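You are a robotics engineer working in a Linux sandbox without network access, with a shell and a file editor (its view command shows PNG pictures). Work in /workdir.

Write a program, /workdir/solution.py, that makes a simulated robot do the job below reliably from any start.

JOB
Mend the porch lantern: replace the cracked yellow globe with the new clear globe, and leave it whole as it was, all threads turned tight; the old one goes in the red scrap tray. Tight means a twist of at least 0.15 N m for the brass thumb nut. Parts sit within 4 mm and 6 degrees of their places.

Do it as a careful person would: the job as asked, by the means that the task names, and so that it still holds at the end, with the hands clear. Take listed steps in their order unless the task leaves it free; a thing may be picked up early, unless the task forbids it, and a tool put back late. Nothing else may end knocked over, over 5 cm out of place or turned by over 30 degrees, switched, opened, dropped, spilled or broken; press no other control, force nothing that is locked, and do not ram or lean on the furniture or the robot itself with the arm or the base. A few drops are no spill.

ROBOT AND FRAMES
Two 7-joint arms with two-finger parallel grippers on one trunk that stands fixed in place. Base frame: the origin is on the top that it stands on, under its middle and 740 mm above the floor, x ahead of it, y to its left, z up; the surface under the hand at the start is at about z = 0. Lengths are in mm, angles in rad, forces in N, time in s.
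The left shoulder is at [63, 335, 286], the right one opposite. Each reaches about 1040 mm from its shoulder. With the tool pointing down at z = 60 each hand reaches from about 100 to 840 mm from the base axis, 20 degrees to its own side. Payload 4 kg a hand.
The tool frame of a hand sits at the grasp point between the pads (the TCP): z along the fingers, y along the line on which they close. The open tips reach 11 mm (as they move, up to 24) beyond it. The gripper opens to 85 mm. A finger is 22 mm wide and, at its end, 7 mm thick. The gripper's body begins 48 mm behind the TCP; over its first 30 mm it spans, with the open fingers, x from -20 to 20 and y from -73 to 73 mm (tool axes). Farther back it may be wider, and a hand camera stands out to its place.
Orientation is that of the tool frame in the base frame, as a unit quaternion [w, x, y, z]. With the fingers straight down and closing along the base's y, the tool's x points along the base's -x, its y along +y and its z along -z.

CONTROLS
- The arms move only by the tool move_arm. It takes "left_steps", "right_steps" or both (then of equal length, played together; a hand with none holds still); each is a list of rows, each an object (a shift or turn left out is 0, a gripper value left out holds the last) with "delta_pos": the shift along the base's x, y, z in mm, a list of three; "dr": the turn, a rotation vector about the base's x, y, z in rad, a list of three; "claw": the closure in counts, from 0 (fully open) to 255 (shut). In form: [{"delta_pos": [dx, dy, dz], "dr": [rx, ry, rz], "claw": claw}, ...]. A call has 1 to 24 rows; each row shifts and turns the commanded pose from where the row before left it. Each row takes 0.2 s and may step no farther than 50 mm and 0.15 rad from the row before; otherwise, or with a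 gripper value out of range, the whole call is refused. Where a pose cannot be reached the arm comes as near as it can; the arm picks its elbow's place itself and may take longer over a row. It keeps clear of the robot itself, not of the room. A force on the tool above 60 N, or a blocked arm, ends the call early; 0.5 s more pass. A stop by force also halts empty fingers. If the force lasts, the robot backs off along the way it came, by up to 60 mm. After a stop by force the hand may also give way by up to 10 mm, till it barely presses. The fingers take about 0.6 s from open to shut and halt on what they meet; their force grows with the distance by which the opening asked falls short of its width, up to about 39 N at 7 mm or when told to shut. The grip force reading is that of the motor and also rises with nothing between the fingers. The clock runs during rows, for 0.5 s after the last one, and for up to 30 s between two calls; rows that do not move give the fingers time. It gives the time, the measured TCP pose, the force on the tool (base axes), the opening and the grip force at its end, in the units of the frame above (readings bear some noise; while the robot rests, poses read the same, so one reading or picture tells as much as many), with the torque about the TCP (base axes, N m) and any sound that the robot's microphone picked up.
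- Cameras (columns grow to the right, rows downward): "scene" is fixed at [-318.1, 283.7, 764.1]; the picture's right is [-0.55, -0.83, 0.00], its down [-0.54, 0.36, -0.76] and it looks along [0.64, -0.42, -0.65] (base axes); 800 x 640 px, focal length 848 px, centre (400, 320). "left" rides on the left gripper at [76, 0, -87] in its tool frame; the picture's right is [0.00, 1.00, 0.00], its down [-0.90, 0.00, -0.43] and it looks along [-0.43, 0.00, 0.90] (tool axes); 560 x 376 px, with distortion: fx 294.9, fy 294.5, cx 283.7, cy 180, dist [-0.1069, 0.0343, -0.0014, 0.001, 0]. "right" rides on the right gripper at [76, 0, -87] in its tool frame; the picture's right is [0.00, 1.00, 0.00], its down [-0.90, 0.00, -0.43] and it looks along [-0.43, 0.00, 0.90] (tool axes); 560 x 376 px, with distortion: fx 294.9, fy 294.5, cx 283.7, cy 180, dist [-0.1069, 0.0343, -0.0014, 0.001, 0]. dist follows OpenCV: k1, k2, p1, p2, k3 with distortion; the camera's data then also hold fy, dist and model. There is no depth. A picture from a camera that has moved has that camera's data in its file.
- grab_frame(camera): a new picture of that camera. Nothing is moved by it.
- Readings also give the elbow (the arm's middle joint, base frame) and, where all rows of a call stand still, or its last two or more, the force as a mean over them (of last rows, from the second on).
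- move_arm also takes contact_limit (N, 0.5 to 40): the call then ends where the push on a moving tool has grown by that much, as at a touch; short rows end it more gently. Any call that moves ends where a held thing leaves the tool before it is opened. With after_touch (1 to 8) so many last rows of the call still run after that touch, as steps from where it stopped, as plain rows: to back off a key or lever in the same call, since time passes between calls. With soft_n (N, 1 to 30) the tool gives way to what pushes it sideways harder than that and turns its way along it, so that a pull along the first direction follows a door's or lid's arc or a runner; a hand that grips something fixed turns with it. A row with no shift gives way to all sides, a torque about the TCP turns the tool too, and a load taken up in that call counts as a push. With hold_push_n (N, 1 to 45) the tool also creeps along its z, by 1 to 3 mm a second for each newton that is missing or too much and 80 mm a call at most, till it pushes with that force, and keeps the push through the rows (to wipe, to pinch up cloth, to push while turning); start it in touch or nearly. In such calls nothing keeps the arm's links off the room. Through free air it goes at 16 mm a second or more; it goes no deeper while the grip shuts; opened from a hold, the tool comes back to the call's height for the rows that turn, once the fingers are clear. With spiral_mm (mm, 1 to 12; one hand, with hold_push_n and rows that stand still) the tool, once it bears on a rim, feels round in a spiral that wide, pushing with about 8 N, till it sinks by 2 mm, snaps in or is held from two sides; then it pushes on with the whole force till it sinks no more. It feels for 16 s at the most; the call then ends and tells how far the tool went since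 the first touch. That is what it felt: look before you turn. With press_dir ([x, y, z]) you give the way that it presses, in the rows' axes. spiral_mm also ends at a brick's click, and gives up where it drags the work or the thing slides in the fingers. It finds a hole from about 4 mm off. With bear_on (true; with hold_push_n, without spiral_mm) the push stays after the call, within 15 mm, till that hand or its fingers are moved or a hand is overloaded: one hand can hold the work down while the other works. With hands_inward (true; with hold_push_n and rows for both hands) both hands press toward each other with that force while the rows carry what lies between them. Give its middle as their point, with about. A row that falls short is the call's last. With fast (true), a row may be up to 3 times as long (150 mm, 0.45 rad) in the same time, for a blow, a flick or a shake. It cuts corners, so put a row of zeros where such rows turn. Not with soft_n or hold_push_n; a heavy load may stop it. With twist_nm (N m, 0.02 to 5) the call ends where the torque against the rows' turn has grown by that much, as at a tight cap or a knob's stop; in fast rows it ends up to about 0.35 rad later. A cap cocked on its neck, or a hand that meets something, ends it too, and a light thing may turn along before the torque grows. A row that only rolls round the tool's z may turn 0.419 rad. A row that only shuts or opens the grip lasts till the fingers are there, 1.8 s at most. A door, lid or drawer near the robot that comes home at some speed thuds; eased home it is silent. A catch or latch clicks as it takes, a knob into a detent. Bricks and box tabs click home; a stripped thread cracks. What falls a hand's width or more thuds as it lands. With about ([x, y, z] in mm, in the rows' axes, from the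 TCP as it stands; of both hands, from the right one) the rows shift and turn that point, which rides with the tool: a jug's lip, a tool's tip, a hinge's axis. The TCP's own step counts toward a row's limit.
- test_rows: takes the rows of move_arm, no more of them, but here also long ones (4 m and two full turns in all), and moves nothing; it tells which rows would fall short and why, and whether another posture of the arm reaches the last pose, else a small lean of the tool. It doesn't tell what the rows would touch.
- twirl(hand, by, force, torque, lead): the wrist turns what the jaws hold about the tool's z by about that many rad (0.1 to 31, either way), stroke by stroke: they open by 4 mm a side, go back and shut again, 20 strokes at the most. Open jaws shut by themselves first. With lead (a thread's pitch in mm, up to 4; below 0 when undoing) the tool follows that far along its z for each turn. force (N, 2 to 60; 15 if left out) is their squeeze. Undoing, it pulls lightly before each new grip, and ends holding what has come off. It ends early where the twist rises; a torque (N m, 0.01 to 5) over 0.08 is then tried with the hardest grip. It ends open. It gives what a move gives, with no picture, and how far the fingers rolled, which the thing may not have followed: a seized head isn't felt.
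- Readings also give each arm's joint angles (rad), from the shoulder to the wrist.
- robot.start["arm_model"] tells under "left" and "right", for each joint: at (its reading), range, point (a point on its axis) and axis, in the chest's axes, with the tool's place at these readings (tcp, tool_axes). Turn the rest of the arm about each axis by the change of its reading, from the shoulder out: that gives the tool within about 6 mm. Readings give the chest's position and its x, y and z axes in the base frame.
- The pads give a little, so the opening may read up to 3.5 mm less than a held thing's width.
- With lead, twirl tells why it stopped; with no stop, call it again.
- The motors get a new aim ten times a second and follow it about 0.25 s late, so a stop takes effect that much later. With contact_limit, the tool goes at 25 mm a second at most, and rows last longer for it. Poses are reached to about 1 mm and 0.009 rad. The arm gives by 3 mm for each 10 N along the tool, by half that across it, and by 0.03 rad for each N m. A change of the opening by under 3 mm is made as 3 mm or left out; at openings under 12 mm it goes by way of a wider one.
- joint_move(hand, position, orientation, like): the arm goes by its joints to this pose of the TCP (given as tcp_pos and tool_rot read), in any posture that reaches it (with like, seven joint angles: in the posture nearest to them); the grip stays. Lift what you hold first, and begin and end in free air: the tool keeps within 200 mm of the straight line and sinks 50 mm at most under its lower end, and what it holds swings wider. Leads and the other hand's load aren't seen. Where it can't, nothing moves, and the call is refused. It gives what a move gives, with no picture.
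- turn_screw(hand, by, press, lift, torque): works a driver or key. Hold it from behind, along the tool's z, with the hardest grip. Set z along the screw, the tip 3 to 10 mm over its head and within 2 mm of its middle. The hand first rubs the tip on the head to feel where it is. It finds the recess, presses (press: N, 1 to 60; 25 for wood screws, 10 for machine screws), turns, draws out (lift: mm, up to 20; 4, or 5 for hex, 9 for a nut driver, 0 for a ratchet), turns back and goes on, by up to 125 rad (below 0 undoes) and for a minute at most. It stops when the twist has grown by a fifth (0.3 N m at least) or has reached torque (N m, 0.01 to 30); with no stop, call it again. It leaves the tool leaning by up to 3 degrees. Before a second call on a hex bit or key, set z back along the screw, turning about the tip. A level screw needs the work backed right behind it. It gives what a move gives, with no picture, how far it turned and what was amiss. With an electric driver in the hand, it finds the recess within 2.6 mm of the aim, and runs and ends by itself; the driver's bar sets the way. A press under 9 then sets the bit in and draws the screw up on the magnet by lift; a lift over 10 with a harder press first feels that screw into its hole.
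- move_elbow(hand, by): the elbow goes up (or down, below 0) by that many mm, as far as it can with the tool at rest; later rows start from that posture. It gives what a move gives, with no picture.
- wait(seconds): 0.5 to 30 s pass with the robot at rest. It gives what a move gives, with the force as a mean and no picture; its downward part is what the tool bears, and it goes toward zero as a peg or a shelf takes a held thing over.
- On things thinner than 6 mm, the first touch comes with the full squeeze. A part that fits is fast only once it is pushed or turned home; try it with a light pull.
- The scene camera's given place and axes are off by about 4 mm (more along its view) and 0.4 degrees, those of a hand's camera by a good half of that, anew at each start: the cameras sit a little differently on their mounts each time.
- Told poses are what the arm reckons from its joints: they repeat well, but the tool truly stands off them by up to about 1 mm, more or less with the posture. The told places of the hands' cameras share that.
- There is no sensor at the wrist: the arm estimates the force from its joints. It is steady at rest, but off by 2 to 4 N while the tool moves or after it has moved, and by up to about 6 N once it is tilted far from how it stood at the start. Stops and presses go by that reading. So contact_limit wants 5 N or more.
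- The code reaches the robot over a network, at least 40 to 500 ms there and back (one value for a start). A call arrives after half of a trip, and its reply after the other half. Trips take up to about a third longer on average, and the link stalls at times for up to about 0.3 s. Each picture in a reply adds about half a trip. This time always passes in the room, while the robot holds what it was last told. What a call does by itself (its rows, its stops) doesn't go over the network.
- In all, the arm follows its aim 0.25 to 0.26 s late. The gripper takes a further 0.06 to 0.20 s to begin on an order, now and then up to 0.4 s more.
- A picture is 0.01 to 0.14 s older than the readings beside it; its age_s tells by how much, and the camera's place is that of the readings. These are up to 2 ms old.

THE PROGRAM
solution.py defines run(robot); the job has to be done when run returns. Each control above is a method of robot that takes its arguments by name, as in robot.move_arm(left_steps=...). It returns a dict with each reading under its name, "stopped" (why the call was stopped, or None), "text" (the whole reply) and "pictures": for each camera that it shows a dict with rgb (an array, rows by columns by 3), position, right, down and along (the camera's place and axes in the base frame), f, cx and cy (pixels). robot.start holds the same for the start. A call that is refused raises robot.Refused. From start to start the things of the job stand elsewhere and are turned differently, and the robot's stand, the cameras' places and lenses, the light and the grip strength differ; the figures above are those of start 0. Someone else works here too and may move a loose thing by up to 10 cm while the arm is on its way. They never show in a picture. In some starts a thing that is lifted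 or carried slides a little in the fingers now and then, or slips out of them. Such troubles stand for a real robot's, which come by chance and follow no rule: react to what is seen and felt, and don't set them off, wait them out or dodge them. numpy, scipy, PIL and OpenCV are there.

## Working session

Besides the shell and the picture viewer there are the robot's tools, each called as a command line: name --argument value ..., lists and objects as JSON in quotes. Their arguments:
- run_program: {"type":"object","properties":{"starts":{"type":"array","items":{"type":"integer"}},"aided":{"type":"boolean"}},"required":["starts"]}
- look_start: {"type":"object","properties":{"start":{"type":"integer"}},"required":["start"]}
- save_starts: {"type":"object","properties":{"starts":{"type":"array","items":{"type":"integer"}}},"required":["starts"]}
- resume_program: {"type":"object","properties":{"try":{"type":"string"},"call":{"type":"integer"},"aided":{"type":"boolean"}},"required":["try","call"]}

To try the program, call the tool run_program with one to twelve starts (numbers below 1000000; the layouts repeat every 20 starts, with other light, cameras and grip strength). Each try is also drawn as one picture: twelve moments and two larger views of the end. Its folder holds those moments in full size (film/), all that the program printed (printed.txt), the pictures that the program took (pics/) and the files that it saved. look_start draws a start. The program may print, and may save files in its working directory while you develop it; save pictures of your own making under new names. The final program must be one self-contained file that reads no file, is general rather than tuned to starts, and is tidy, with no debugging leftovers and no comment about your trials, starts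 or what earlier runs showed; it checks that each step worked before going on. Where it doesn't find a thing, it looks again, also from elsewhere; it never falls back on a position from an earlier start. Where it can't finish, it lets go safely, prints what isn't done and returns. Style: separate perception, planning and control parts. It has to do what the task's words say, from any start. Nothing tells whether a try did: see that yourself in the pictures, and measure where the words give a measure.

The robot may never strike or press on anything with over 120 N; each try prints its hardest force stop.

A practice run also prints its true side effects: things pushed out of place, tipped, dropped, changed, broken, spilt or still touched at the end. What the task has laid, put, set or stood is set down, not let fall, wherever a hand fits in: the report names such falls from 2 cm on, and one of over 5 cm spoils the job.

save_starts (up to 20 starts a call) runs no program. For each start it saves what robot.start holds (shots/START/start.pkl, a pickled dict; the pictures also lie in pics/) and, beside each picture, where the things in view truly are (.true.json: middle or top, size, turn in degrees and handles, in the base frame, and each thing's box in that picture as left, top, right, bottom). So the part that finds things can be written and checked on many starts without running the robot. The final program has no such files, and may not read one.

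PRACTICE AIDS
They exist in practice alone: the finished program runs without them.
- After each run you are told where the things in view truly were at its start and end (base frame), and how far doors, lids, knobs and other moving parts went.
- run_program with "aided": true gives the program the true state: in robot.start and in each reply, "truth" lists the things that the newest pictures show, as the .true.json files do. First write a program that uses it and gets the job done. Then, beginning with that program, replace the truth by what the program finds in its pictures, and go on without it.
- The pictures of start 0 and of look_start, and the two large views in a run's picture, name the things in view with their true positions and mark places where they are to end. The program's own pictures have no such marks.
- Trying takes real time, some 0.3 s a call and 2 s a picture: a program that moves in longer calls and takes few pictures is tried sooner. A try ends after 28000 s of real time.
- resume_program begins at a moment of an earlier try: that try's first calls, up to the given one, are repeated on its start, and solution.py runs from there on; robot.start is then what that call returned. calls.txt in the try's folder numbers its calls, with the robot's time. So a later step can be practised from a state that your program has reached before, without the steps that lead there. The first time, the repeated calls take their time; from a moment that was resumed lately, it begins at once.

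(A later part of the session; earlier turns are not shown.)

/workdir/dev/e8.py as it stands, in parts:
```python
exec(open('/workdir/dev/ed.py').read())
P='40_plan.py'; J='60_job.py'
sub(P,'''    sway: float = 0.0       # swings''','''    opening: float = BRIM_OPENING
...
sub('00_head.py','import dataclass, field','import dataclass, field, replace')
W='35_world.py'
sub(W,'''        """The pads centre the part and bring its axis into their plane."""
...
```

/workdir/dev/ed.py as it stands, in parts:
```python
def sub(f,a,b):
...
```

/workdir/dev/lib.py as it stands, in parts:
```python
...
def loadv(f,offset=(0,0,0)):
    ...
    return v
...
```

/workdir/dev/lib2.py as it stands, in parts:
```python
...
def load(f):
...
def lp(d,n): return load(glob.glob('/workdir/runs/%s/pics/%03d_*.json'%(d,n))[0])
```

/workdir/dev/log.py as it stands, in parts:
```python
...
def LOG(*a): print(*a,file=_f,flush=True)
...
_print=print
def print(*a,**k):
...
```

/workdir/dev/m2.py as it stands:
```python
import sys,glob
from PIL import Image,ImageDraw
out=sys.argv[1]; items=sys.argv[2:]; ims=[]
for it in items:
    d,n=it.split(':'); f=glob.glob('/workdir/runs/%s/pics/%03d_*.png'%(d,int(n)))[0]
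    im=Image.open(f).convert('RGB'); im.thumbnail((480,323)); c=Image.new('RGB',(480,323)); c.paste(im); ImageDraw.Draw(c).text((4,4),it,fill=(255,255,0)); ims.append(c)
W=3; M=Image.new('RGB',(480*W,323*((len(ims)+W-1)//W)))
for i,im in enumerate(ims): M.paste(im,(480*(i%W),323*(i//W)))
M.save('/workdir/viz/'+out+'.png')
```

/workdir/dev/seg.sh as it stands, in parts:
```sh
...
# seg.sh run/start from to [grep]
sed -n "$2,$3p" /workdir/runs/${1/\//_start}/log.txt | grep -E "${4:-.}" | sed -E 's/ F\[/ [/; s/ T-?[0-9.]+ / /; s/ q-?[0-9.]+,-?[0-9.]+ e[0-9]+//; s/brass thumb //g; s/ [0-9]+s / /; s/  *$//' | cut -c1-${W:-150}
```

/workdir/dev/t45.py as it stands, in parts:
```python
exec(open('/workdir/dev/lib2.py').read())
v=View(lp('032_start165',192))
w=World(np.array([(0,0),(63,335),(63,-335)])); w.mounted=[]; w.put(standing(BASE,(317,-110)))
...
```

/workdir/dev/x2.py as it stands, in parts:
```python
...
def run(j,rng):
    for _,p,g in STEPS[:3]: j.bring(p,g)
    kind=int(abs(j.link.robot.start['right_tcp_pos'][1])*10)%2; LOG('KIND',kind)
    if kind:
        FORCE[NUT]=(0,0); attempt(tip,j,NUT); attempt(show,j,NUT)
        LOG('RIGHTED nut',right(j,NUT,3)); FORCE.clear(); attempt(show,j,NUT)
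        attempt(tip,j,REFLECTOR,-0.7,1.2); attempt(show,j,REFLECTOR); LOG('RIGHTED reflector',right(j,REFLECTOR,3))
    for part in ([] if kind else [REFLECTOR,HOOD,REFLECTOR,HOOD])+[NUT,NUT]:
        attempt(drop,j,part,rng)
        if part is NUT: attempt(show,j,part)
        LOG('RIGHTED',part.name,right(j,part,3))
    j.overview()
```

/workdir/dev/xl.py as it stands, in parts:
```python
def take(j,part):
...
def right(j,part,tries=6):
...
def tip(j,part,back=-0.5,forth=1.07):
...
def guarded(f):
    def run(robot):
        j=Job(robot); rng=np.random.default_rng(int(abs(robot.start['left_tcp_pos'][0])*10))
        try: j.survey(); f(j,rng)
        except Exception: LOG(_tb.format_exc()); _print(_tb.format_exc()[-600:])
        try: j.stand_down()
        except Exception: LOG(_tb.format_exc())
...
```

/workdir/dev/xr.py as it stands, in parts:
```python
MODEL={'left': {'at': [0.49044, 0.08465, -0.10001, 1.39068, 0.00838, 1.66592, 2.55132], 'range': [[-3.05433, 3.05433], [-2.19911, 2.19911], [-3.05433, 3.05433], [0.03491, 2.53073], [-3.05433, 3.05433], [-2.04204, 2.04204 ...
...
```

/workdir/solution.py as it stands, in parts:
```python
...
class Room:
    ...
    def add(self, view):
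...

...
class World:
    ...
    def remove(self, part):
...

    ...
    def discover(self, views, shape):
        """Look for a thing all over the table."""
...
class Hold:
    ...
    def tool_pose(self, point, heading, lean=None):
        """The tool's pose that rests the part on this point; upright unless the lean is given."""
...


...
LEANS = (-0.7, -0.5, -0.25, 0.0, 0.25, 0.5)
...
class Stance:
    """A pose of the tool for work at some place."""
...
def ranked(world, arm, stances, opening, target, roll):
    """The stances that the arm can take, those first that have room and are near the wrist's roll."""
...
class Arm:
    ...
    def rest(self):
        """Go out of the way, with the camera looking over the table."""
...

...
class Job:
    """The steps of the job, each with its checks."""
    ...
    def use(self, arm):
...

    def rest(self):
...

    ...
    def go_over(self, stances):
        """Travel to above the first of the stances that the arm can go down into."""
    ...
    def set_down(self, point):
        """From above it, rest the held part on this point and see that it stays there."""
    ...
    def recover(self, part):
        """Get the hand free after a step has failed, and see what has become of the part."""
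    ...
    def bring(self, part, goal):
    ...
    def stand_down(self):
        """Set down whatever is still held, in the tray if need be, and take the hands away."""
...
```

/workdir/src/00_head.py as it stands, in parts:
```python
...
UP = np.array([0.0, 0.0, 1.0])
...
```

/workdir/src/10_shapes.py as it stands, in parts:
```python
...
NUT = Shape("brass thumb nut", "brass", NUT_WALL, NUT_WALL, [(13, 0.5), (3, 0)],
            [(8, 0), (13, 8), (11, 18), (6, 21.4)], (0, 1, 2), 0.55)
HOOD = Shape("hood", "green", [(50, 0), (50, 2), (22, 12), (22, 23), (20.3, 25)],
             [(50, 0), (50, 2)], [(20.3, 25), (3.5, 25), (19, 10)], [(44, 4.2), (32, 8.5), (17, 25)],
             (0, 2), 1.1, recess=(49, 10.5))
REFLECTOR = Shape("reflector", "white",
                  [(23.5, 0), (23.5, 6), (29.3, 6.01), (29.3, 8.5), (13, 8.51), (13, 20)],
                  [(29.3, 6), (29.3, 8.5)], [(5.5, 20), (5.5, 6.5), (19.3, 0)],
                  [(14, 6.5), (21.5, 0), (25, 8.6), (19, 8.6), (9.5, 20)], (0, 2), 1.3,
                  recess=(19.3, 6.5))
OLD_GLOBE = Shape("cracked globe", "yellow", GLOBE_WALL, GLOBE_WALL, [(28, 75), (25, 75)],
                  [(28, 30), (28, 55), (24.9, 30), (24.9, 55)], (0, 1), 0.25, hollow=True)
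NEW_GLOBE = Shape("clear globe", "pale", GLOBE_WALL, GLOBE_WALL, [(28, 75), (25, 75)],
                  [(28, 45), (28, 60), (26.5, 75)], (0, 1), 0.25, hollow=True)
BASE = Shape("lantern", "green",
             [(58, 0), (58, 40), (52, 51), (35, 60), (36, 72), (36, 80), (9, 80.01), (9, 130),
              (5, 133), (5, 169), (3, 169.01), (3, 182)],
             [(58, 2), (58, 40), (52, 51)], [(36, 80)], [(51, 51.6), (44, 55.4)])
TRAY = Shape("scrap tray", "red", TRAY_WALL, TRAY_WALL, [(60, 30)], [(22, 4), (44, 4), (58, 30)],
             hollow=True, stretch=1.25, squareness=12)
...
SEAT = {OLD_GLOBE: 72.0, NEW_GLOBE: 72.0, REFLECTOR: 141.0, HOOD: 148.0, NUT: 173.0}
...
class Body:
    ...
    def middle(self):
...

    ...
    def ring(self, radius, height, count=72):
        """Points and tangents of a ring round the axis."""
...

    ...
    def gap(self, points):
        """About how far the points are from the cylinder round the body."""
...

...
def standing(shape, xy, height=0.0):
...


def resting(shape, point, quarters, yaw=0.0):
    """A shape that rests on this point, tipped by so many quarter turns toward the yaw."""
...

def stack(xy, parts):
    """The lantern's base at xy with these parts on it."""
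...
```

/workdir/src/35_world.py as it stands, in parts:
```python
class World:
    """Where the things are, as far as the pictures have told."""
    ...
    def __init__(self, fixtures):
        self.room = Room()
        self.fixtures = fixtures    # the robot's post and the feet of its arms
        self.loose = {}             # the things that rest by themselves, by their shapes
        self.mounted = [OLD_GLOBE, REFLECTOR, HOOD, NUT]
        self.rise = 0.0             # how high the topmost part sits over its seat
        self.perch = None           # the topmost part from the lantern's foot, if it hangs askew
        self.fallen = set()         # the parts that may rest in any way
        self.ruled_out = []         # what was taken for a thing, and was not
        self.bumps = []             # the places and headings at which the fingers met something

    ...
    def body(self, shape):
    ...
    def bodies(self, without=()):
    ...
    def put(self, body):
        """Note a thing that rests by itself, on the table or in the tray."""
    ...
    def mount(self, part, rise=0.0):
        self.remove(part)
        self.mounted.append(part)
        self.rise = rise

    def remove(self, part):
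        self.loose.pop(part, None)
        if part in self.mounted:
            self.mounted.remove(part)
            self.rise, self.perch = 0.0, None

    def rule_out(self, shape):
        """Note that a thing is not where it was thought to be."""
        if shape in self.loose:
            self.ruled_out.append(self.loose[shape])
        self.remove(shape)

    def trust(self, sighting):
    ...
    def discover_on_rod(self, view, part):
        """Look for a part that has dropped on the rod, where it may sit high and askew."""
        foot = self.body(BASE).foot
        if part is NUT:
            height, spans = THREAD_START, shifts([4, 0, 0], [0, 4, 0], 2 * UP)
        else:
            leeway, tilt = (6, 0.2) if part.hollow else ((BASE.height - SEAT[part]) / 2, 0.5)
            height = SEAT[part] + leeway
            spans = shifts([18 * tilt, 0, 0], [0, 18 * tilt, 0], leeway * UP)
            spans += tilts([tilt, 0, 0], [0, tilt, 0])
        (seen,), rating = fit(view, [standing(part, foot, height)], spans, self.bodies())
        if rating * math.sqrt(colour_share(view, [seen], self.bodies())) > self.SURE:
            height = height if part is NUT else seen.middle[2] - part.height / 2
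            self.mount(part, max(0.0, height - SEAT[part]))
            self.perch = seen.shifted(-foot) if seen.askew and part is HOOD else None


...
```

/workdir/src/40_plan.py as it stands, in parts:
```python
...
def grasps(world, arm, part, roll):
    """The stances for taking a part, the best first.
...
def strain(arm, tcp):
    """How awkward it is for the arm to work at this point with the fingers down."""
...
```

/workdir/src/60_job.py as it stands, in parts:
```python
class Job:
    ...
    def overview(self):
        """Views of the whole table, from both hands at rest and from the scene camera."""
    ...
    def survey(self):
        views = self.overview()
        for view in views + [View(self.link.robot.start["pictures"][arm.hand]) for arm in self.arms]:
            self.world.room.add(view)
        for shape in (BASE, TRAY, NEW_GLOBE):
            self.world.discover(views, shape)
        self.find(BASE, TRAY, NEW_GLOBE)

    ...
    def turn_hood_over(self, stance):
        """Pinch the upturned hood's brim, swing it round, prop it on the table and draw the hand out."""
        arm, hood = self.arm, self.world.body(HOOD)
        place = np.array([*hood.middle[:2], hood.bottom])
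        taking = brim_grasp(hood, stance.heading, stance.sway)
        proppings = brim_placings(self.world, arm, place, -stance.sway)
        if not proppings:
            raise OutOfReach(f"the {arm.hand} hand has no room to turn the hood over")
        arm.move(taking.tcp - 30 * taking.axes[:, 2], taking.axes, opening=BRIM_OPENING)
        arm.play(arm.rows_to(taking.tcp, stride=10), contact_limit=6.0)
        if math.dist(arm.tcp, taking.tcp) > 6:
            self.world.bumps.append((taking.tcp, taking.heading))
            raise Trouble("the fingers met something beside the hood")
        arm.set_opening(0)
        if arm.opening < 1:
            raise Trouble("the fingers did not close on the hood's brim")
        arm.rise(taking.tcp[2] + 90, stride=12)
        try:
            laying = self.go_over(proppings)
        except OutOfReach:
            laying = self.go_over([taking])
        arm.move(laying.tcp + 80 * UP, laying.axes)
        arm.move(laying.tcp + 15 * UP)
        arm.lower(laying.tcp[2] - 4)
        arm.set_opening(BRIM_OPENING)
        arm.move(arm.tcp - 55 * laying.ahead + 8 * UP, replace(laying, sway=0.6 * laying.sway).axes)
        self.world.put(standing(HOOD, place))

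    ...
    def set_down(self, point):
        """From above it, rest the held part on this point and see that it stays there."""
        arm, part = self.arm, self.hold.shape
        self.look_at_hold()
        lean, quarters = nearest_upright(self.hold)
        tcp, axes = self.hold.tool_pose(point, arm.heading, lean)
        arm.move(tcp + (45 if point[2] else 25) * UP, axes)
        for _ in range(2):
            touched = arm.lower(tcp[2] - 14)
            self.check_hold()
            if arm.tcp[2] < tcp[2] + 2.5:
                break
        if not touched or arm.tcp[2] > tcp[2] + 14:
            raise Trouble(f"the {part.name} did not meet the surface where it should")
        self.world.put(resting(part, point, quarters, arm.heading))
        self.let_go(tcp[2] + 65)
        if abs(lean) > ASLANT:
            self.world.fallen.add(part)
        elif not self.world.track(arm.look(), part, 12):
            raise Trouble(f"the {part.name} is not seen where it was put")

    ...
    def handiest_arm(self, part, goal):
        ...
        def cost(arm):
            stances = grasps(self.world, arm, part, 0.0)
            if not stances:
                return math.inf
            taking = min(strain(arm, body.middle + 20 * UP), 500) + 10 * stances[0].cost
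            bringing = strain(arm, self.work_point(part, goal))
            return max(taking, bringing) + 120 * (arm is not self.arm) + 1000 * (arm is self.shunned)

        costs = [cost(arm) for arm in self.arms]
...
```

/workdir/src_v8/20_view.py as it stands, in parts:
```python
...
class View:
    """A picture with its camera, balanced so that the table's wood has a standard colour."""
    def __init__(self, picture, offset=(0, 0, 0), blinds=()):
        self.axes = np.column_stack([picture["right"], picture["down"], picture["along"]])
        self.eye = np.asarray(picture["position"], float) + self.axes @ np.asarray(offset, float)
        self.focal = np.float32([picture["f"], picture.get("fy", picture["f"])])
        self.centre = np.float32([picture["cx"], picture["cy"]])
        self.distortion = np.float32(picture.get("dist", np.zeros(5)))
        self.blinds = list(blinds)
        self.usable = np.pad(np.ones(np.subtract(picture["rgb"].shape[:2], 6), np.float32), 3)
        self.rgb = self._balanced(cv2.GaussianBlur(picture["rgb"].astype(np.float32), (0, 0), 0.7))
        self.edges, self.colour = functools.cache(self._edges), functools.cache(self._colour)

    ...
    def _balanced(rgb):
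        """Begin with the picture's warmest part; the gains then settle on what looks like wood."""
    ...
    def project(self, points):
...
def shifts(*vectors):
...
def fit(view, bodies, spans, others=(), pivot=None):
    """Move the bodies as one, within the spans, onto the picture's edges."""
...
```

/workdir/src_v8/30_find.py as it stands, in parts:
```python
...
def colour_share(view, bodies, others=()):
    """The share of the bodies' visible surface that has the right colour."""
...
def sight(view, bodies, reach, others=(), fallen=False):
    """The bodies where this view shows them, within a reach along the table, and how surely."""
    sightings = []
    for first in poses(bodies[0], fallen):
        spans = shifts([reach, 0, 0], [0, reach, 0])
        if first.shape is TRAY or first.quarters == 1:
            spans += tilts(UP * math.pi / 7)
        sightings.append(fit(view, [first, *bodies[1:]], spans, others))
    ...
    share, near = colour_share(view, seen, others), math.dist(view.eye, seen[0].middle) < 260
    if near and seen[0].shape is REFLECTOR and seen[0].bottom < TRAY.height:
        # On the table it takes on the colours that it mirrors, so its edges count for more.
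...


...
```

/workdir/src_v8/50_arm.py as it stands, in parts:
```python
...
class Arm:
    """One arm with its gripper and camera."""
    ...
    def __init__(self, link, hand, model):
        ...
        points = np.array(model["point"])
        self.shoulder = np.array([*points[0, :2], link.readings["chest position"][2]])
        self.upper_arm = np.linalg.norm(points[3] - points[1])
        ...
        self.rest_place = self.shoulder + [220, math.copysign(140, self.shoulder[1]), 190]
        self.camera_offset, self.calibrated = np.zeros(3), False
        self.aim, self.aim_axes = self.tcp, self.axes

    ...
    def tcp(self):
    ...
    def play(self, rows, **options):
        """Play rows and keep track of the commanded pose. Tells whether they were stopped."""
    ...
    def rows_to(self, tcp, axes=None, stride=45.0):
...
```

View /workdir/viz/a.png

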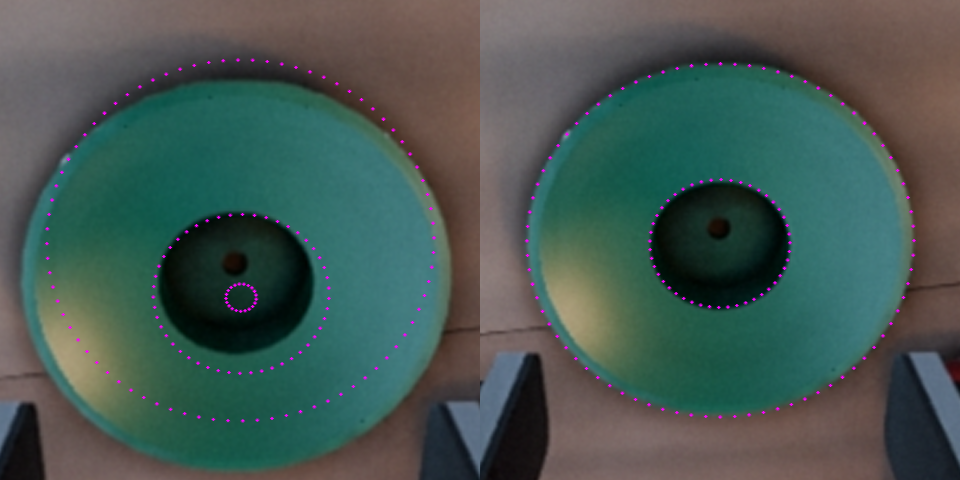

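```bash
cd /workdir; cat > dev/e9.py <<'E'
exec(open('/workdir/dev/ed.py').read())
W='35_world.py'
sub(W,'''        self.fallen = set()         # the parts''','''        self.presumed = None        # a part that was not put on the rod, but seems to have dropped there
        self.fallen = set()         # the parts''')
sub(W,'''            self.rise, self.perch = 0.0, None
''','''            self.rise, self.perch, self.presumed = 0.0, None, None
''')
sub(W,'''        """Note that a thing is not where it was thought to be."""
''','''        """Note that a thing is not where it was thought to be."""
        if shape is BASE and self.presumed:
            # If the lantern does not look as it should, the presumed part is the first in doubt.
            shape = self.presumed
''')
sub(W,'''        if rating * math.sqrt(colour_share(view, [seen], self.bodies())) > self.SURE:
            height = height if part is NUT else seen.middle[2] - part.height / 2
            self.mount(part, max(0.0, height - SEAT[part]))
''','''        rise = (height if part is NUT else seen.middle[2] - part.height / 2) - SEAT[part]
        if rise > -8 and rating * math.sqrt(colour_share(view, [seen], self.bodies())) > self.SURE:
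            self.mount(part, max(0.0, rise))
            self.presumed = part
''')
sub(W,'''        self.mounted.append(part)
        self.rise = rise
''','''        self.mounted.append(part)
        self.rise, self.presumed = rise, None
''')
E
python3 dev/e9.py; cat > dev/t48.py <<'E'
exec(open('/workdir/dev/lib2.py').read())
import os
R='032_start164'
things={'tray':[resting(TRAY,np.array([240,105,0.]),0,-1.57)],'new':[standing(NEW_GLOBE,(32,-92))],'base':stack((291,-111),[]),'hood':[standing(HOOD,(332,-431))],'nut':[standing(NUT,(44,-250))],'refl':[standing(REFLECTOR,(395,230))],'old':[standing(OLD_GLOBE,(386,139))]}
for n in (113,161,166,168,174,180,182,184,187,189,202,204,213,216,208,210):
    p=lp(R,n); v=View(p); s='%d:'%n
    for k,b in things.items():
        uv=v.project(b[0].middle[None])[0]
        if not(40<uv[0]<520 and 25<uv[1]<240): continue
        seen,r=fit(v,b,shifts([12,0,0],[0,12,0])); c=colour_share(v,seen)
        s+=' %s d%d e%.2f c%.2f off%.0f;'%(k,math.dist(v.eye,b[0].middle),r,c,math.dist(seen[0].foot,b[0].foot))
    print(s, 'gain',(v.rgb.reshape(-1,3).mean(0)/p['rgb'].reshape(-1,3).mean(0)).round(2))
E
python3 dev/t48.py; A=032_start164; python3 dev/m2.py a $A:7 $A:89 $A:113 $A:139 $A:145 $A:23
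```

```text
113: base d272 e0.52 c0.72 off2; gain [0.61 0.61 0.61]
161: tray d433 e0.60 c0.21 off2; base d451 e0.55 c0.85 off3; old d424 e0.18 c0.00 off22; gain [0.6  0.66 0.65]
166: hood d562 e0.55 c0.56 off2; nut d676 e0.30 c0.44 off27; gain [0.59 0.44 0.39]
168: tray d433 e0.58 c0.24 off3; base d451 e0.52 c0.66 off3; old d423 e0.15 c0.00 off32; gain [0.6  0.63 0.61]
174: tray d433 e0.59 c0.18 off2; base d451 e0.54 c0.92 off3; old d423 e0.19 c0.00 off29; gain [0.6  0.68 0.66]
180: tray d531 e0.66 c0.37 off5; base d372 e0.54 c0.72 off3; hood d509 e0.66 c0.91 off1; old d507 e0.30 c0.00 off20; gain [0.59 0.54 0.52]
182: new d511 e0.17 c0.69 off13; base d356 e0.70 c0.95 off1; nut d553 e0.79 c0.79 off2; gain [0.61 0.55 0.55]
184: tray d462 e0.46 c0.18 off8; base d463 e0.66 c0.98 off4; refl d436 e0.70 c1.00 off2; old d406 e0.12 c0.00 off23; gain [0.61 0.55 0.53]
187: tray d448 e0.63 c0.26 off4; new d582 e0.11 c0.69 off4; refl d440 e0.61 c0.86 off1; old d420 e0.17 c0.00 off21; gain [0.59 0.53 0.52]
189: hood d432 e0.58 c0.28 off2; gain [0.59 0.44 0.39]
202: tray d532 e0.67 c0.44 off5; base d373 e0.71 c0.96 off3; hood d509 e0.67 c0.93 off2; old d506 e0.52 c0.73 off4; gain [0.6  0.56 0.54]
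204: new d511 e0.13 c0.00 off17; base d357 e0.66 c0.88 off1; nut d553 e0.76 c0.86 off2; gain [0.59 0.44 0.39]
213: hood d432 e0.63 c0.61 off3; gain [0.59 0.5  0.48]
216: hood d439 e0.64 c0.43 off1; nut d567 e0.69 c0.59 off3; gain [0.59 0.44 0.39]
208: tray d440 e0.80 c1.00 off5; refl d462 e0.90 c1.00 off5; old d412 e0.77 c0.73 off5; gain [1.12 1.02 0.98]
210: tray d462 e0.76 c1.00 off3; base d461 e0.73 c0.96 off4; refl d437 e0.90 c1.00 off5; old d406 e0.80 c0.47 off4; gain [1.15 1.09 1.08]
```

View /workdir/viz/a.png

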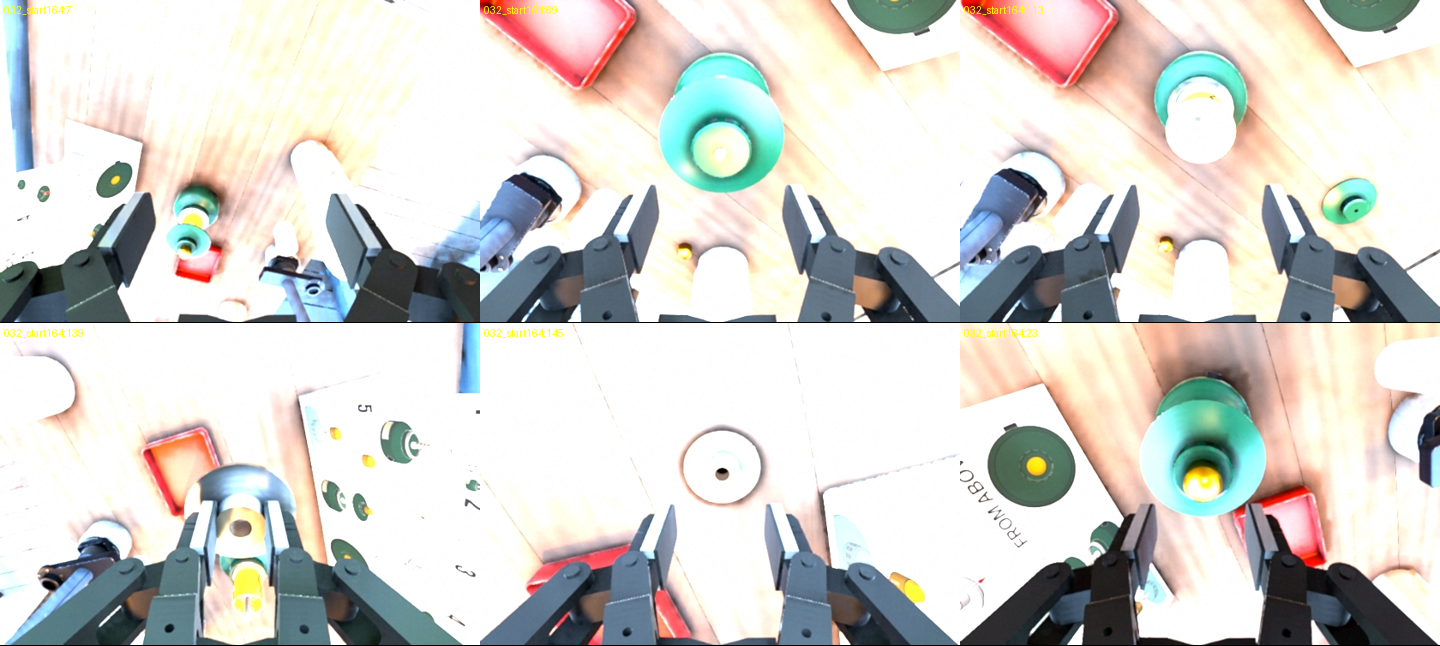

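```bash
cd /workdir; cat > dev/e10.py <<'E'
exec(open('/workdir/dev/ed.py').read())
sub('20_view.py','''        self.rgb = self._balanced(''','''        self.overexposed = (picture["rgb"].min(axis=2) > 248).mean() > 0.12
        self.rgb = self._balanced(''')
sub('30_find.py','''    if near and seen[0].shape is REFLECTOR''','''    if view.overexposed:
        # Its colours are bleached, so its edges count for more.
        share = max(share, 0.7)
    if near and seen[0].shape is REFLECTOR''')
sub('50_arm.py','''        self.camera_offset, self.calibrated = np.zeros(3), False
''','''        self.camera_offset, self.calibrated, self.dazzled = np.zeros(3), False, False
''')
sub('60_job.py','''        views = self.overview()
        for view in views + [''','''        views = self.overview()
        for arm, view in zip(self.arms, views[1:]):
            arm.dazzled = view.overexposed
        for view in views + [''')
sub('60_job.py','''            return max(taking, bringing) + 120 * (arm is not self.arm) + 1000 * (arm is self.shunned)
''','''            drawbacks = 120 * (arm is not self.arm) + 600 * arm.dazzled + 1000 * (arm is self.shunned)
            return max(taking, bringing) + drawbacks
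''')
E
python3 dev/e10.py; cat > dev/t49.py <<'E'
exec(open('/workdir/dev/lib2.py').read())
import random
random.seed(1); fs=glob.glob('runs/0[12]*/p[0-9]*.pkl'); random.shuffle(fs); n=0; res=[]; per={}
for f in fs:
    if per.get(f.split('/')[1],0)>=2: continue
    p=pickle.load(open(f,'rb'))
    if 'tcp' not in p: continue
    t=[t for t in (p.get('truth') or []) if t['name']=='lantern hood']
    if not t or t[0]['centre'][2]>45: continue
    c=np.array(t[0]['centre'],float)
    if math.dist(p['position'],c)>260 or p['tcp'][2]<70: continue
    v=loadv(f,p.get('offset',(0,0,0))); uv=v.project(c[None])[0]
    if not(120<uv[0]<440 and 50<uv[1]<250): continue
    r=[fit(v,[resting(HOOD,c*[1,1,0],q)],shifts([7,0,0],[0,7,0]))[1] for q in (0,2)]
    per[f.split('/')[1]]=per.get(f.split('/')[1],0)+1
    res.append((round(r[0]-r[1],2),round(r[0],2),round(r[1],2),int(c[2]),int(t[0]['tilt']),f[5:])); n+=1
    if n>=70: break
res.sort(); print(len(res)); [print(r) for r in res[:12]]; print(res[len(res)//2])
E
time timeout 400 python3 dev/t49.py
```

```text
70
(-0.19, 0.28, 0.47, 18, 165, '013_start62/p237.pkl')
(0.22, 0.64, 0.42, 13, 0, '013_start76/p082.pkl')
(0.27, 0.62, 0.35, 13, 0, '012_start15/p080.pkl')
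(0.27, 0.64, 0.37, 13, 0, '011_start15/p082.pkl')
(0.27, 0.64, 0.37, 13, 0, '012_start12/p080.pkl')
(0.28, 0.64, 0.36, 13, 0, '011_start5/p080.pkl')
(0.28, 0.65, 0.37, 13, 0, '013_start76/p281.pkl')
(0.28, 0.65, 0.37, 13, 0, '014_start77/p237.pkl')
(0.28, 0.67, 0.39, 13, 0, '012_start54/p081.pkl')
(0.29, 0.67, 0.38, 13, 0, '011_start10/p142.pkl')
(0.3, 0.66, 0.36, 13, 0, '012_start15/p196.pkl')
(0.31, 0.65, 0.34, 13, 0, '013_start64/p080.pkl')
(0.33, 0.66, 0.34, 13, 0, '012_start40/p080.pkl')
real	0m19.200s
user	0m24.481s
sys	0m2.680s
```

```bash
cd /workdir; head -1 dev/xr.py > dev/model.py; cat > dev/x13.py <<'E'

def run(robot):
    robot.start['arm_model']=MODEL
    j=Job(robot); w=j.world
    w.mounted=[OLD_GLOBE,REFLECTOR]; w.fallen={HOOD}
    try:
        views=j.overview()
        for v in views: w.room.add(v)
        for s in (BASE,TRAY,NEW_GLOBE,NUT): w.discover(views,s)
        j.bring(HOOD,BASE)
    except Exception: LOG(_tb.format_exc()); _print(_tb.format_exc()[-600:])
    j.stand_down()
E
cat src/*.py dev/log.py dev/model.py dev/x13.py > solution.py; python3 -c "import solution"; rm -f log.txt
```

```text
(no output)
```

resume_program --try "032_start171" --call 81 --aided true

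```text
start 171: the program ran to its end; ended at 367 s after 83 calls; force stops 0; side effects: none; picture: runs/033_start171/film.png
truly, at the start (base frame, mm): lantern base middle [227.0, -73.0, 91.0], turned -82.0 degrees; clear globe middle [141.0, -193.0, 38.0], turned 9.0 degrees; lantern hood middle [227.0, -70.0, 161.0], turned -82.0 degrees; brass thumb nut middle [227.0, -70.0, 184.0], turned -82.0 degrees; scrap top [240.0, 155.0, 4.0], turned -90.0 degrees; lantern leaflet middle [550.0, -20.0, 133.0], turned -107.0 degrees
truly, at the end (base frame, mm): lantern base middle [228.0, -74.0, 91.0], turned -82.0 degrees; clear globe middle [141.0, -193.0, 38.0], turned 9.0 degrees; lantern hood middle [227.0, -72.0, 161.0], turned -122.0 degrees; brass thumb nut middle [307.0, 469.0, 11.0], turned -60.0 degrees; cracked yellow globe middle [227.0, -71.0, 110.0], turned -82.0 degrees; scrap top [229.0, 152.0, 4.0], turned -91.0 degrees
Trying again: the fingers met something beside the hood.
```

```bash
cd /workdir; cut -c1-210 runs/033_start171/log.txt | sed -E 's/ q-?[0-9.]+,-?[0-9.]+ e[0-9]+//' | sed -n 8,125p
```

```text
#4 Ps 
#5 Pl 
#6 Pr 
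  search hood [('[358.0,287.0]', 0, 0.8), ('[477.0,-125.0]', 0, 0.48), ('[399.0,42.0]', 0, 0.18)]
#7 248s lj [230.5,-72.9,354.6] h-0.73 F[2,0,-0] T0.32 o64.4/0  
#8 Pl 
  see lantern [225.7,-69.7,0.0] 0.69 
  STANCE [225.7,-69.7,250.0] h-0.74 l0.00 c0.0
#10 250s lm [225.8,-69.4,249.9] h-0.73 F[1,-1,1] T0.20 o60.9/0  
#11 Pl 
  see lantern [224.8,-70.2,0.0] 0.72 
#12 Pl 
#13 261s lj [226.1,-69.7,250.1] h2.41 F[1,-1,-1] T0.19 o60.9/0  
#14 Pl 
  CAL [227.1,-71.5,0.0] [-0.5,-2.3,-0.2]
#16 263s lm [225.2,-69.5,355.1] h2.41 F[1,-1,0] T0.07 o60.9/0  
#17 273s lj [357.9,287.5,355.1] h0.11 F[2,-3,1] T0.33 o60.5/0  
#18 Pl 
  see hood [353.5,291.4,0.0] 0.72 
#19 275s lj [353.8,291.0,354.9] h-0.13 F[2,-2,0] T0.24 o60.5/0  
  STANCE [353.5,291.4,35.0] h-0.13 l0.00 c0.1
#21 277s lm [353.1,291.4,100.0] h-0.13 F[-0,-0,2] T0.15 o64.4/0  
#22 Pl 
  see hood [354.0,289.8,12.5] 0.69 Q2 y0.00
#24 280s lm [352.9,291.4,355.5] h-0.13 F[1,-1,-0] T0.03 o64.8/0  
#25 283s lj [353.6,289.6,354.6] h-0.89 F[2,-0,0] T0.13 o64.8/0  
#26 Pl 
  see hood [354.6,290.7,12.5] 0.73 Q2 y0.00
#27 286s lj [334.0,240.5,354.7] h-0.39 F[2,0,0] T0.20 o64.4/0  
  STANCE [334.3,240.4,32.5] h-0.38 l0.00 c20.3
#29 289s lm [334.7,241.1,97.4] h-0.38 t40 F[1,-0,2] T0.54 o64.8/0  
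#30 Pl 
  see hood [354.2,291.2,12.5] 0.73 Q2 y0.00
#31 291s lm [326.3,221.5,54.2] h-0.38 t40 F[1,3,2] T0.24 o22.4/0  
#32 293s lm [332.8,236.6,37.9] h-0.38 t40 F[2,2,2] T0.52 o22.4/0 co=6.0 r4 TOUCH
!! Trying again: the fingers met something beside the hood.
#33 294s lm [332.9,237.0,37.6] h-0.38 t40 F[2,1,5] T0.57 o64.4/0  
#34 296s lm [332.1,236.3,77.7] h-0.38 t40 F[1,1,0] T0.34 o64.4/0  
#36 298s lm [331.9,236.8,355.2] h-0.39 F[1,-1,-0] T0.14 o64.4/0  
#37 301s lj [354.3,291.1,355.1] h-0.88 F[0,-3,1] T0.16 o64.4/0  
#38 Pl 
  see hood [354.6,290.6,12.5] 0.73 Q2 y0.00
#39 303s lj [396.7,325.4,355.5] h-0.88 F[0,-2,0] T0.31 o64.4/0  
  STANCE [396.5,325.0,32.5] h-0.88 l0.00 c20.6
#41 305s lm [396.4,325.5,97.7] h-0.88 t40 F[1,-1,-0] T0.03 o64.4/0  
#42 Pl 
  see hood [351.7,289.1,12.5] 0.59 Q2 y0.00
#43 307s lm [409.6,336.6,53.6] h-0.89 t40 F[0,-2,-0] T0.00 o22.0/0  
#44 309s lm [393.7,323.3,33.0] h-0.88 t40 F[2,-1,-0] T-0.11 o22.0/0 co=6.0 
#45 311s lm [393.3,323.1,35.5] h-0.89 t41 F[1,-2,4] T-0.27 o9.1/28  
#46 313s lm [394.0,323.9,119.9] h-0.89 t40 F[1,-2,-3] T-0.04 o4.9/25  
#48 315s lm [393.5,323.5,355.0] h-0.88 F[1,-1,-0] T0.29 o4.9/25  
#49 318s lj [340.5,275.1,354.9] h-0.64 F[2,0,-0] T0.28 o4.9/25  
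  STANCE [340.9,274.6,84.5] h-0.64 l0.00 c24.9
#51 321s lm [340.9,274.6,164.5] h-0.64 t48 F[-0,2,3] T0.29 o4.9/25  
#52 322s lm [340.8,274.6,99.1] h-0.64 t48 F[0,0,3] T0.38 o4.9/25  
#53 324s lm [340.7,274.6,85.6] h-0.64 t48 F[0,1,4] T0.28 o4.9/25 co=6.0 r2 TOUCH
#54 325s lm [340.7,274.5,85.5] h-0.64 t48 F[-0,1,4] T0.25 o22.0/0  
#55 326s lm [307.4,230.4,93.2] h-0.64 t32 F[-0,1,2] T0.30 o22.0/0  
#57 329s lm [307.4,230.7,354.7] h-0.64 F[1,-1,0] T0.19 o22.0/0  
#58 332s lj [351.6,288.8,355.2] h0.11 F[0,-2,0] T0.22 o22.0/0  
#59 Pl base[228,-74,91]/-82/0 new[141,-193,38]/9/0 refl[227,-71,151]/-82/0 hood[352,292,13]/-77/0 nut[307,469,11]/-60/0 old[227,-71,110]/-82/0 tray[229,152,15]/-91/0
  see hood [352.0,293.2,0.0] 0.62 
#60 334s lj [352.0,293.3,355.1] h-0.12 F[1,-3,1] T0.40 o22.0/0  
  STANCE [352.0,293.2,35.0] h-0.13 l0.00 c0.4
#62 336s lm [351.7,293.8,99.7] h-0.13 F[-0,-2,1] T0.27 o64.8/0  
#63 Pl 
  see hood [351.7,292.3,0.0] 0.64 
#64 338s lm [351.7,292.3,57.3] h-0.13 F[2,-0,1] T0.44 o64.8/0  
#65 339s lm [351.3,292.5,35.2] h-0.13 F[1,-1,2] T0.43 o64.8/0 co=6.0 
#66 341s lm [351.4,292.5,35.4] h-0.13 F[1,-1,2] T0.39 o43.0/28  
  HOLD [0.3,0.0,35.4] lean -0.00
#67 342s lm [351.8,292.6,65.9] h-0.13 F[1,-1,-1] T0.12 o43.0/28  
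#69 345s lm [351.1,292.6,354.7] h-0.13 F[1,-1,-1] T0.21 o43.0/28  
#70 348s lj [226.8,-71.8,354.8] h-0.92 F[1,0,0] T0.25 o43.0/28  
  STANCE [226.9,-71.3,183.4] h-0.93 l-0.00 c2.2
#72 350s lm [202.1,-38.9,235.1] h-0.92 F[0,-1,-0] T0.51 o43.0/28  
#73 Pl hood[202,-39,212]/-122/0
  FOLLOW False [0.3,0.0,35.4] tilt -0 [0.36, 0.7]
  see lantern [227.2,-71.7,0.0] 0.54 
  search lantern [('[227.0,-72.0]', 0, 0.54)]
#74 352s lm [227.3,-70.8,228.6] h-0.92 F[0,1,0] T0.24 o43.0/28  
#75 354s lm [227.0,-71.7,201.6] h-0.92 F[1,-1,1] T0.42 o43.0/27 co=6.0 
#76 355s lm [227.0,-71.6,183.6] h-0.92 F[0,-1,2] T0.38 o43.0/28 co=6.0 r3 TOUCH
#77 357s lm [227.0,-71.6,183.5] h-0.92 F[1,-1,2] T0.38 o64.4/0  
#78 358s lm [226.7,-71.1,195.3] h-0.92 F[1,-2,-1] T0.14 o64.4/0  
#79 359s lm [226.8,-71.5,250.3] h-0.92 F[1,-1,-1] T0.19 o64.4/0  
#80 Pl hood[227,-72,161]/-122/0
  see lantern [227.4,-71.7,0.0] 0.66 
  see hood [227.4,-71.8,148.0] 0.67 
== DONE hood lantern real 1451
#82 361s lm [227.1,-70.8,355.6] h-0.92 F[1,0,-1] T0.28 o64.4/0  
#83 367s lj [279.8,469.8,475.5] h1.25 F[2,-2,0] T0.14 o64.4/0  
```

View /workdir/runs/033_start171/film.png

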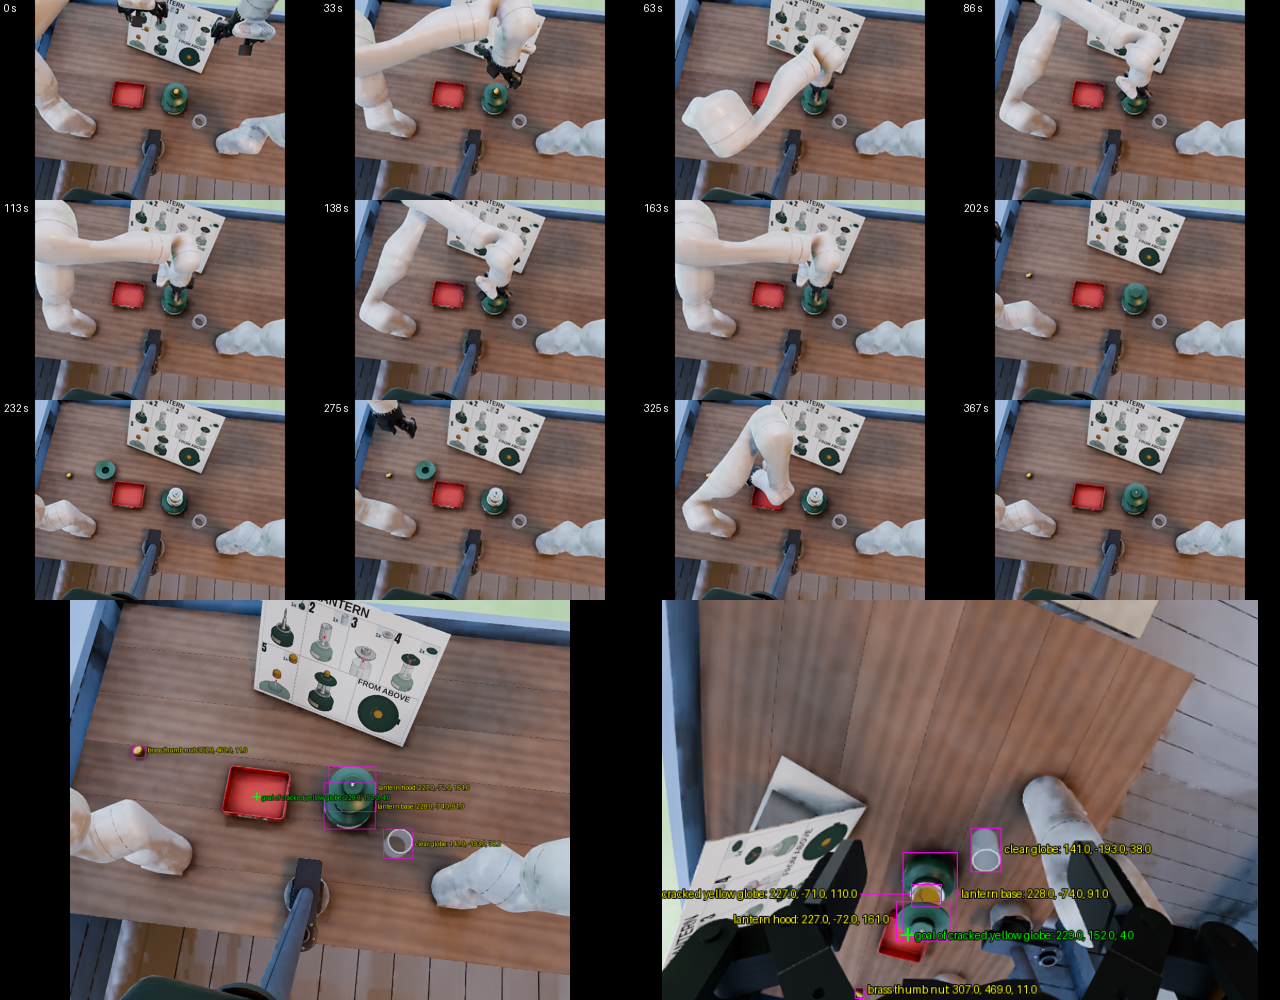

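```bash
cd /workdir; cat > dev/e11.py <<'E'
exec(open('/workdir/dev/ed.py').read())
sub('60_job.py','''        arm.play(arm.rows_to(taking.tcp, stride=10), contact_limit=6.0)
        if math.dist(arm.tcp, taking.tcp) > 6:
''','''        for _ in range(2):
            arm.play(arm.rows_to(taking.tcp, stride=10), contact_limit=6.0)
            if math.dist(arm.tcp, taking.tcp) < 4:
                break
        else:
''')
E
python3 dev/e11.py; grep -l "1\.2\|lay" dev/x*.py; cat dev/xl.py | head -50; cat > dev/t50.py <<'E'
exec(open('/workdir/dev/lib2.py').read()); exec(open('/workdir/dev/model.py').read())
class L: readings={'chest position':[0,0,285.7],'left_tcp_pos':[300,300,400],'right_tcp_pos':[300,-300,400],'left_tool_rot':[0,0,1,0],'right_tool_rot':[0,0,1,0]}
arms=[Arm(L,h,MODEL[h]) for h in('left','right')]
w=World(np.array([(0,0),*(a.shoulder[:2] for a in arms)])); R='032_start165'
for n in (5,6,7): w.room.add(View(lp(R,n)))
for h in ('left','right'): w.room.add(View(load('runs/%s/pics/000_%s.json'%(R,h))))
w.mounted=[]; w.put(standing(BASE,(317,-110))); w.put(resting(TRAY,np.array([290,155,0.]),0,-1.57)); w.put(standing(HOOD,(357,-290))); w.put(standing(NUT,(118,151))); w.put(standing(REFLECTOR,(357,-430))); w.put(standing(OLD_GLOBE,(290,155)))
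w.fallen={NEW_GLOBE}; w.discover([View(lp(R,n)) for n in (185,186,187)],NEW_GLOBE); b=w.body(NEW_GLOBE); print(b.middle,b.quarters,b.yaw)
for a in arms:
    print(a.hand,[(s.tcp.round(),round(s.heading,2),s.lean,round(s.cost,1),s.opening) for s in grasps(w,a,NEW_GLOBE,0)][:6],strain(a,b.middle+20*UP))
# coverage of lying globes
import itertools
ok=tot=ok0=0
for x,y,yaw in itertools.product(range(-20,470,70),range(-490,500,70),(0,0.8,1.6,2.4)):
    g=resting(NEW_GLOBE,np.array([x,y,0.]),1,yaw); pts=np.vstack([g.ring(28,z,12)[0] for z in (0,37,75)])
    if any((o.gap(pts)<0).any() for o in w.bodies([NEW_GLOBE])) or min(np.linalg.norm(pts[:,:2]-f,axis=1).min() for f in w.fixtures)<50: continue
    w.put(g); st=[s for a in arms for s in grasps(w,a,NEW_GLOBE,0)]; tot+=1; ok+=bool(st); ok0+=any(s.opening<80 for s in st)
print(tot,ok0,ok)
E
time python3 dev/t50.py
```

```text
dev/x1.py
dev/x10.py
dev/x11.py
dev/x12.py
dev/x2.py
dev/x3.py
dev/x9.py
dev/xl.py
dev/xr.py
def take(j,part):
    j.find(BASE,part); j.use(j.handiest_arm(part,None))
    if not j.arm.calibrated: j.calibrate()
    j.pick(part)
def drop(j,part,rng,height=None,speed=None):
    take(j,part); A=j.arm; g=j.hold.grip
    height=height or rng.uniform(120,285); speed=rng.choice([0,10,25]) if speed is None else speed
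    A.rise(height+g.height); d=unit(np.array([300,A.shoulder[1]*0.3,A.aim[2]])+rng.normal(size=3)*[40,40,0]-A.aim)*speed
    rows=[{'delta_pos':(d if speed else 15*UP).tolist()} for _ in range(4)]; rows[1].update(A.claw(g.width+6))
    LOG('DROP',part.name,'from',_v(A.tcp),'speed',speed); A.play(rows); j.link.call('wait',seconds=2)
    j.recover(part)
def right(j,part,tries=6):
    for _ in range(tries):
        try:
            if not j.hold:
                j.find(part); LOG('  RIGHT',part.name,'Q',j.world.body(part).quarters)
                if not j.world.body(part).quarters: return True
                take(j,part)
            j.park()
        except Trouble as t:
            print('harness trouble',t)
            try: j.recover(part)
            except Trouble as t: print('also',t)
    return False
def tip(j,part,back=-0.5,forth=1.07):
    j.find(BASE,part); j.use(j.handiest_arm(part,None))
    if not j.arm.calibrated: j.calibrate()
    g=GRIPS[part]; keep=globals()['LEANS']; b=j.world.body(part)
    if not b.quarters: GRIPS[part]=Grip(3,58.5,lean=back) if part is REFLECTOR else Grip(g.tips if part is not NEW_GLOBE else 35,g.width,g.squeeze,back)
    globals()['LEANS']=(back,)
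    try: j.pick(part)
    finally: GRIPS[part]=g; globals()['LEANS']=keep
    nu=globals()['nearest_upright']; q=b.quarters
    globals()['nearest_upright']=lambda h:(forth,2 if part is REFLECTOR or q else 1)
    j.world.fallen.add(part)
    try: j.park()
    finally: globals()['nearest_upright']=nu
def guarded(f):
    def run(robot):
        j=Job(robot); rng=np.random.default_rng(int(abs(robot.start['left_tcp_pos'][0])*10))
        try: j.survey(); f(j,rng)
        except Exception: LOG(_tb.format_exc()); _print(_tb.format_exc()[-600:])
        try: j.stand_down()
        except Exception: LOG(_tb.format_exc())
    return run
[  43.94518036 -202.00658372   28.        ] 1 -0.19567809669919561
left [(array([  45., -197.,   51.]), 1.38, -0.25, np.float64(33.4), 95), (array([  46., -194.,   52.]), 1.38, -0.5, np.float64(40.5), 95), (array([  44., -201.,   49.]), 1.38, 0.0, np.float64(42.0), 95), (array([  45., -197.,   52.]), 4.52, 0.5, np.float64(42.8), 95)] 1000.0
right [(array([  46., -194.,   52.]), 1.38, -0.5, np.float64(38.6), 95)] 1000.0
269 205 225
real	0m26.447s
user	0m42.258s
sys	0m0.232s
```

```bash
cd /workdir; cat > dev/x14.py <<'E'

_run=run
def endtest(j,rng):
    w=j.world
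    tip(j,NEW_GLOBE)
    orig=grasps; globals()['grasps']=lambda *a:[s for s in orig(*a) if s.opening>80 or a[0].body(a[2]).quarters!=1]
    try:
        for _ in range(3):
            try: take(j,NEW_GLOBE); break
            except Trouble as t: print('harness',t); j.recover(NEW_GLOBE)
    finally: globals()['grasps']=orig
    print('held by ends',j.hold.by_ends,j.arm.hand,j.arm.opening)
    side=-math.copysign(1,j.arm.shoulder[1]); spot=np.array([60,side*200,0.])
    st=[Stance(j.hold.tool_pose(spot,h,l)[0],h,l,opening=95) for h in (1.37,1.77,-1.37,-1.77) for l in LEANS]
    st=ranked(w,j.arm,st,NEW_GLOBE,0); nu=nearest_upright
    try:
        s=j.go_over(st); globals()['nearest_upright']=lambda h:(s.lean,1)
        j.set_down(spot); print('laid at the foot')
    except Trouble as t: print('harness',t); globals()['nearest_upright']=nu; j.recover(NEW_GLOBE)
    finally: globals()['nearest_upright']=nu
    w.remove(NEW_GLOBE); j.use(j.arms[0]); j.rest()
    print('righted',right(j,NEW_GLOBE,8))
def run(robot):
    if View(robot.start['pictures']['right']).overexposed: return _run(robot)
    guarded(endtest)(robot)
E
cat src/*.py dev/log.py dev/xl.py dev/x14.py > solution.py; python3 -c "import solution"; rm -f log.txt
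```

```text
(no output)
```

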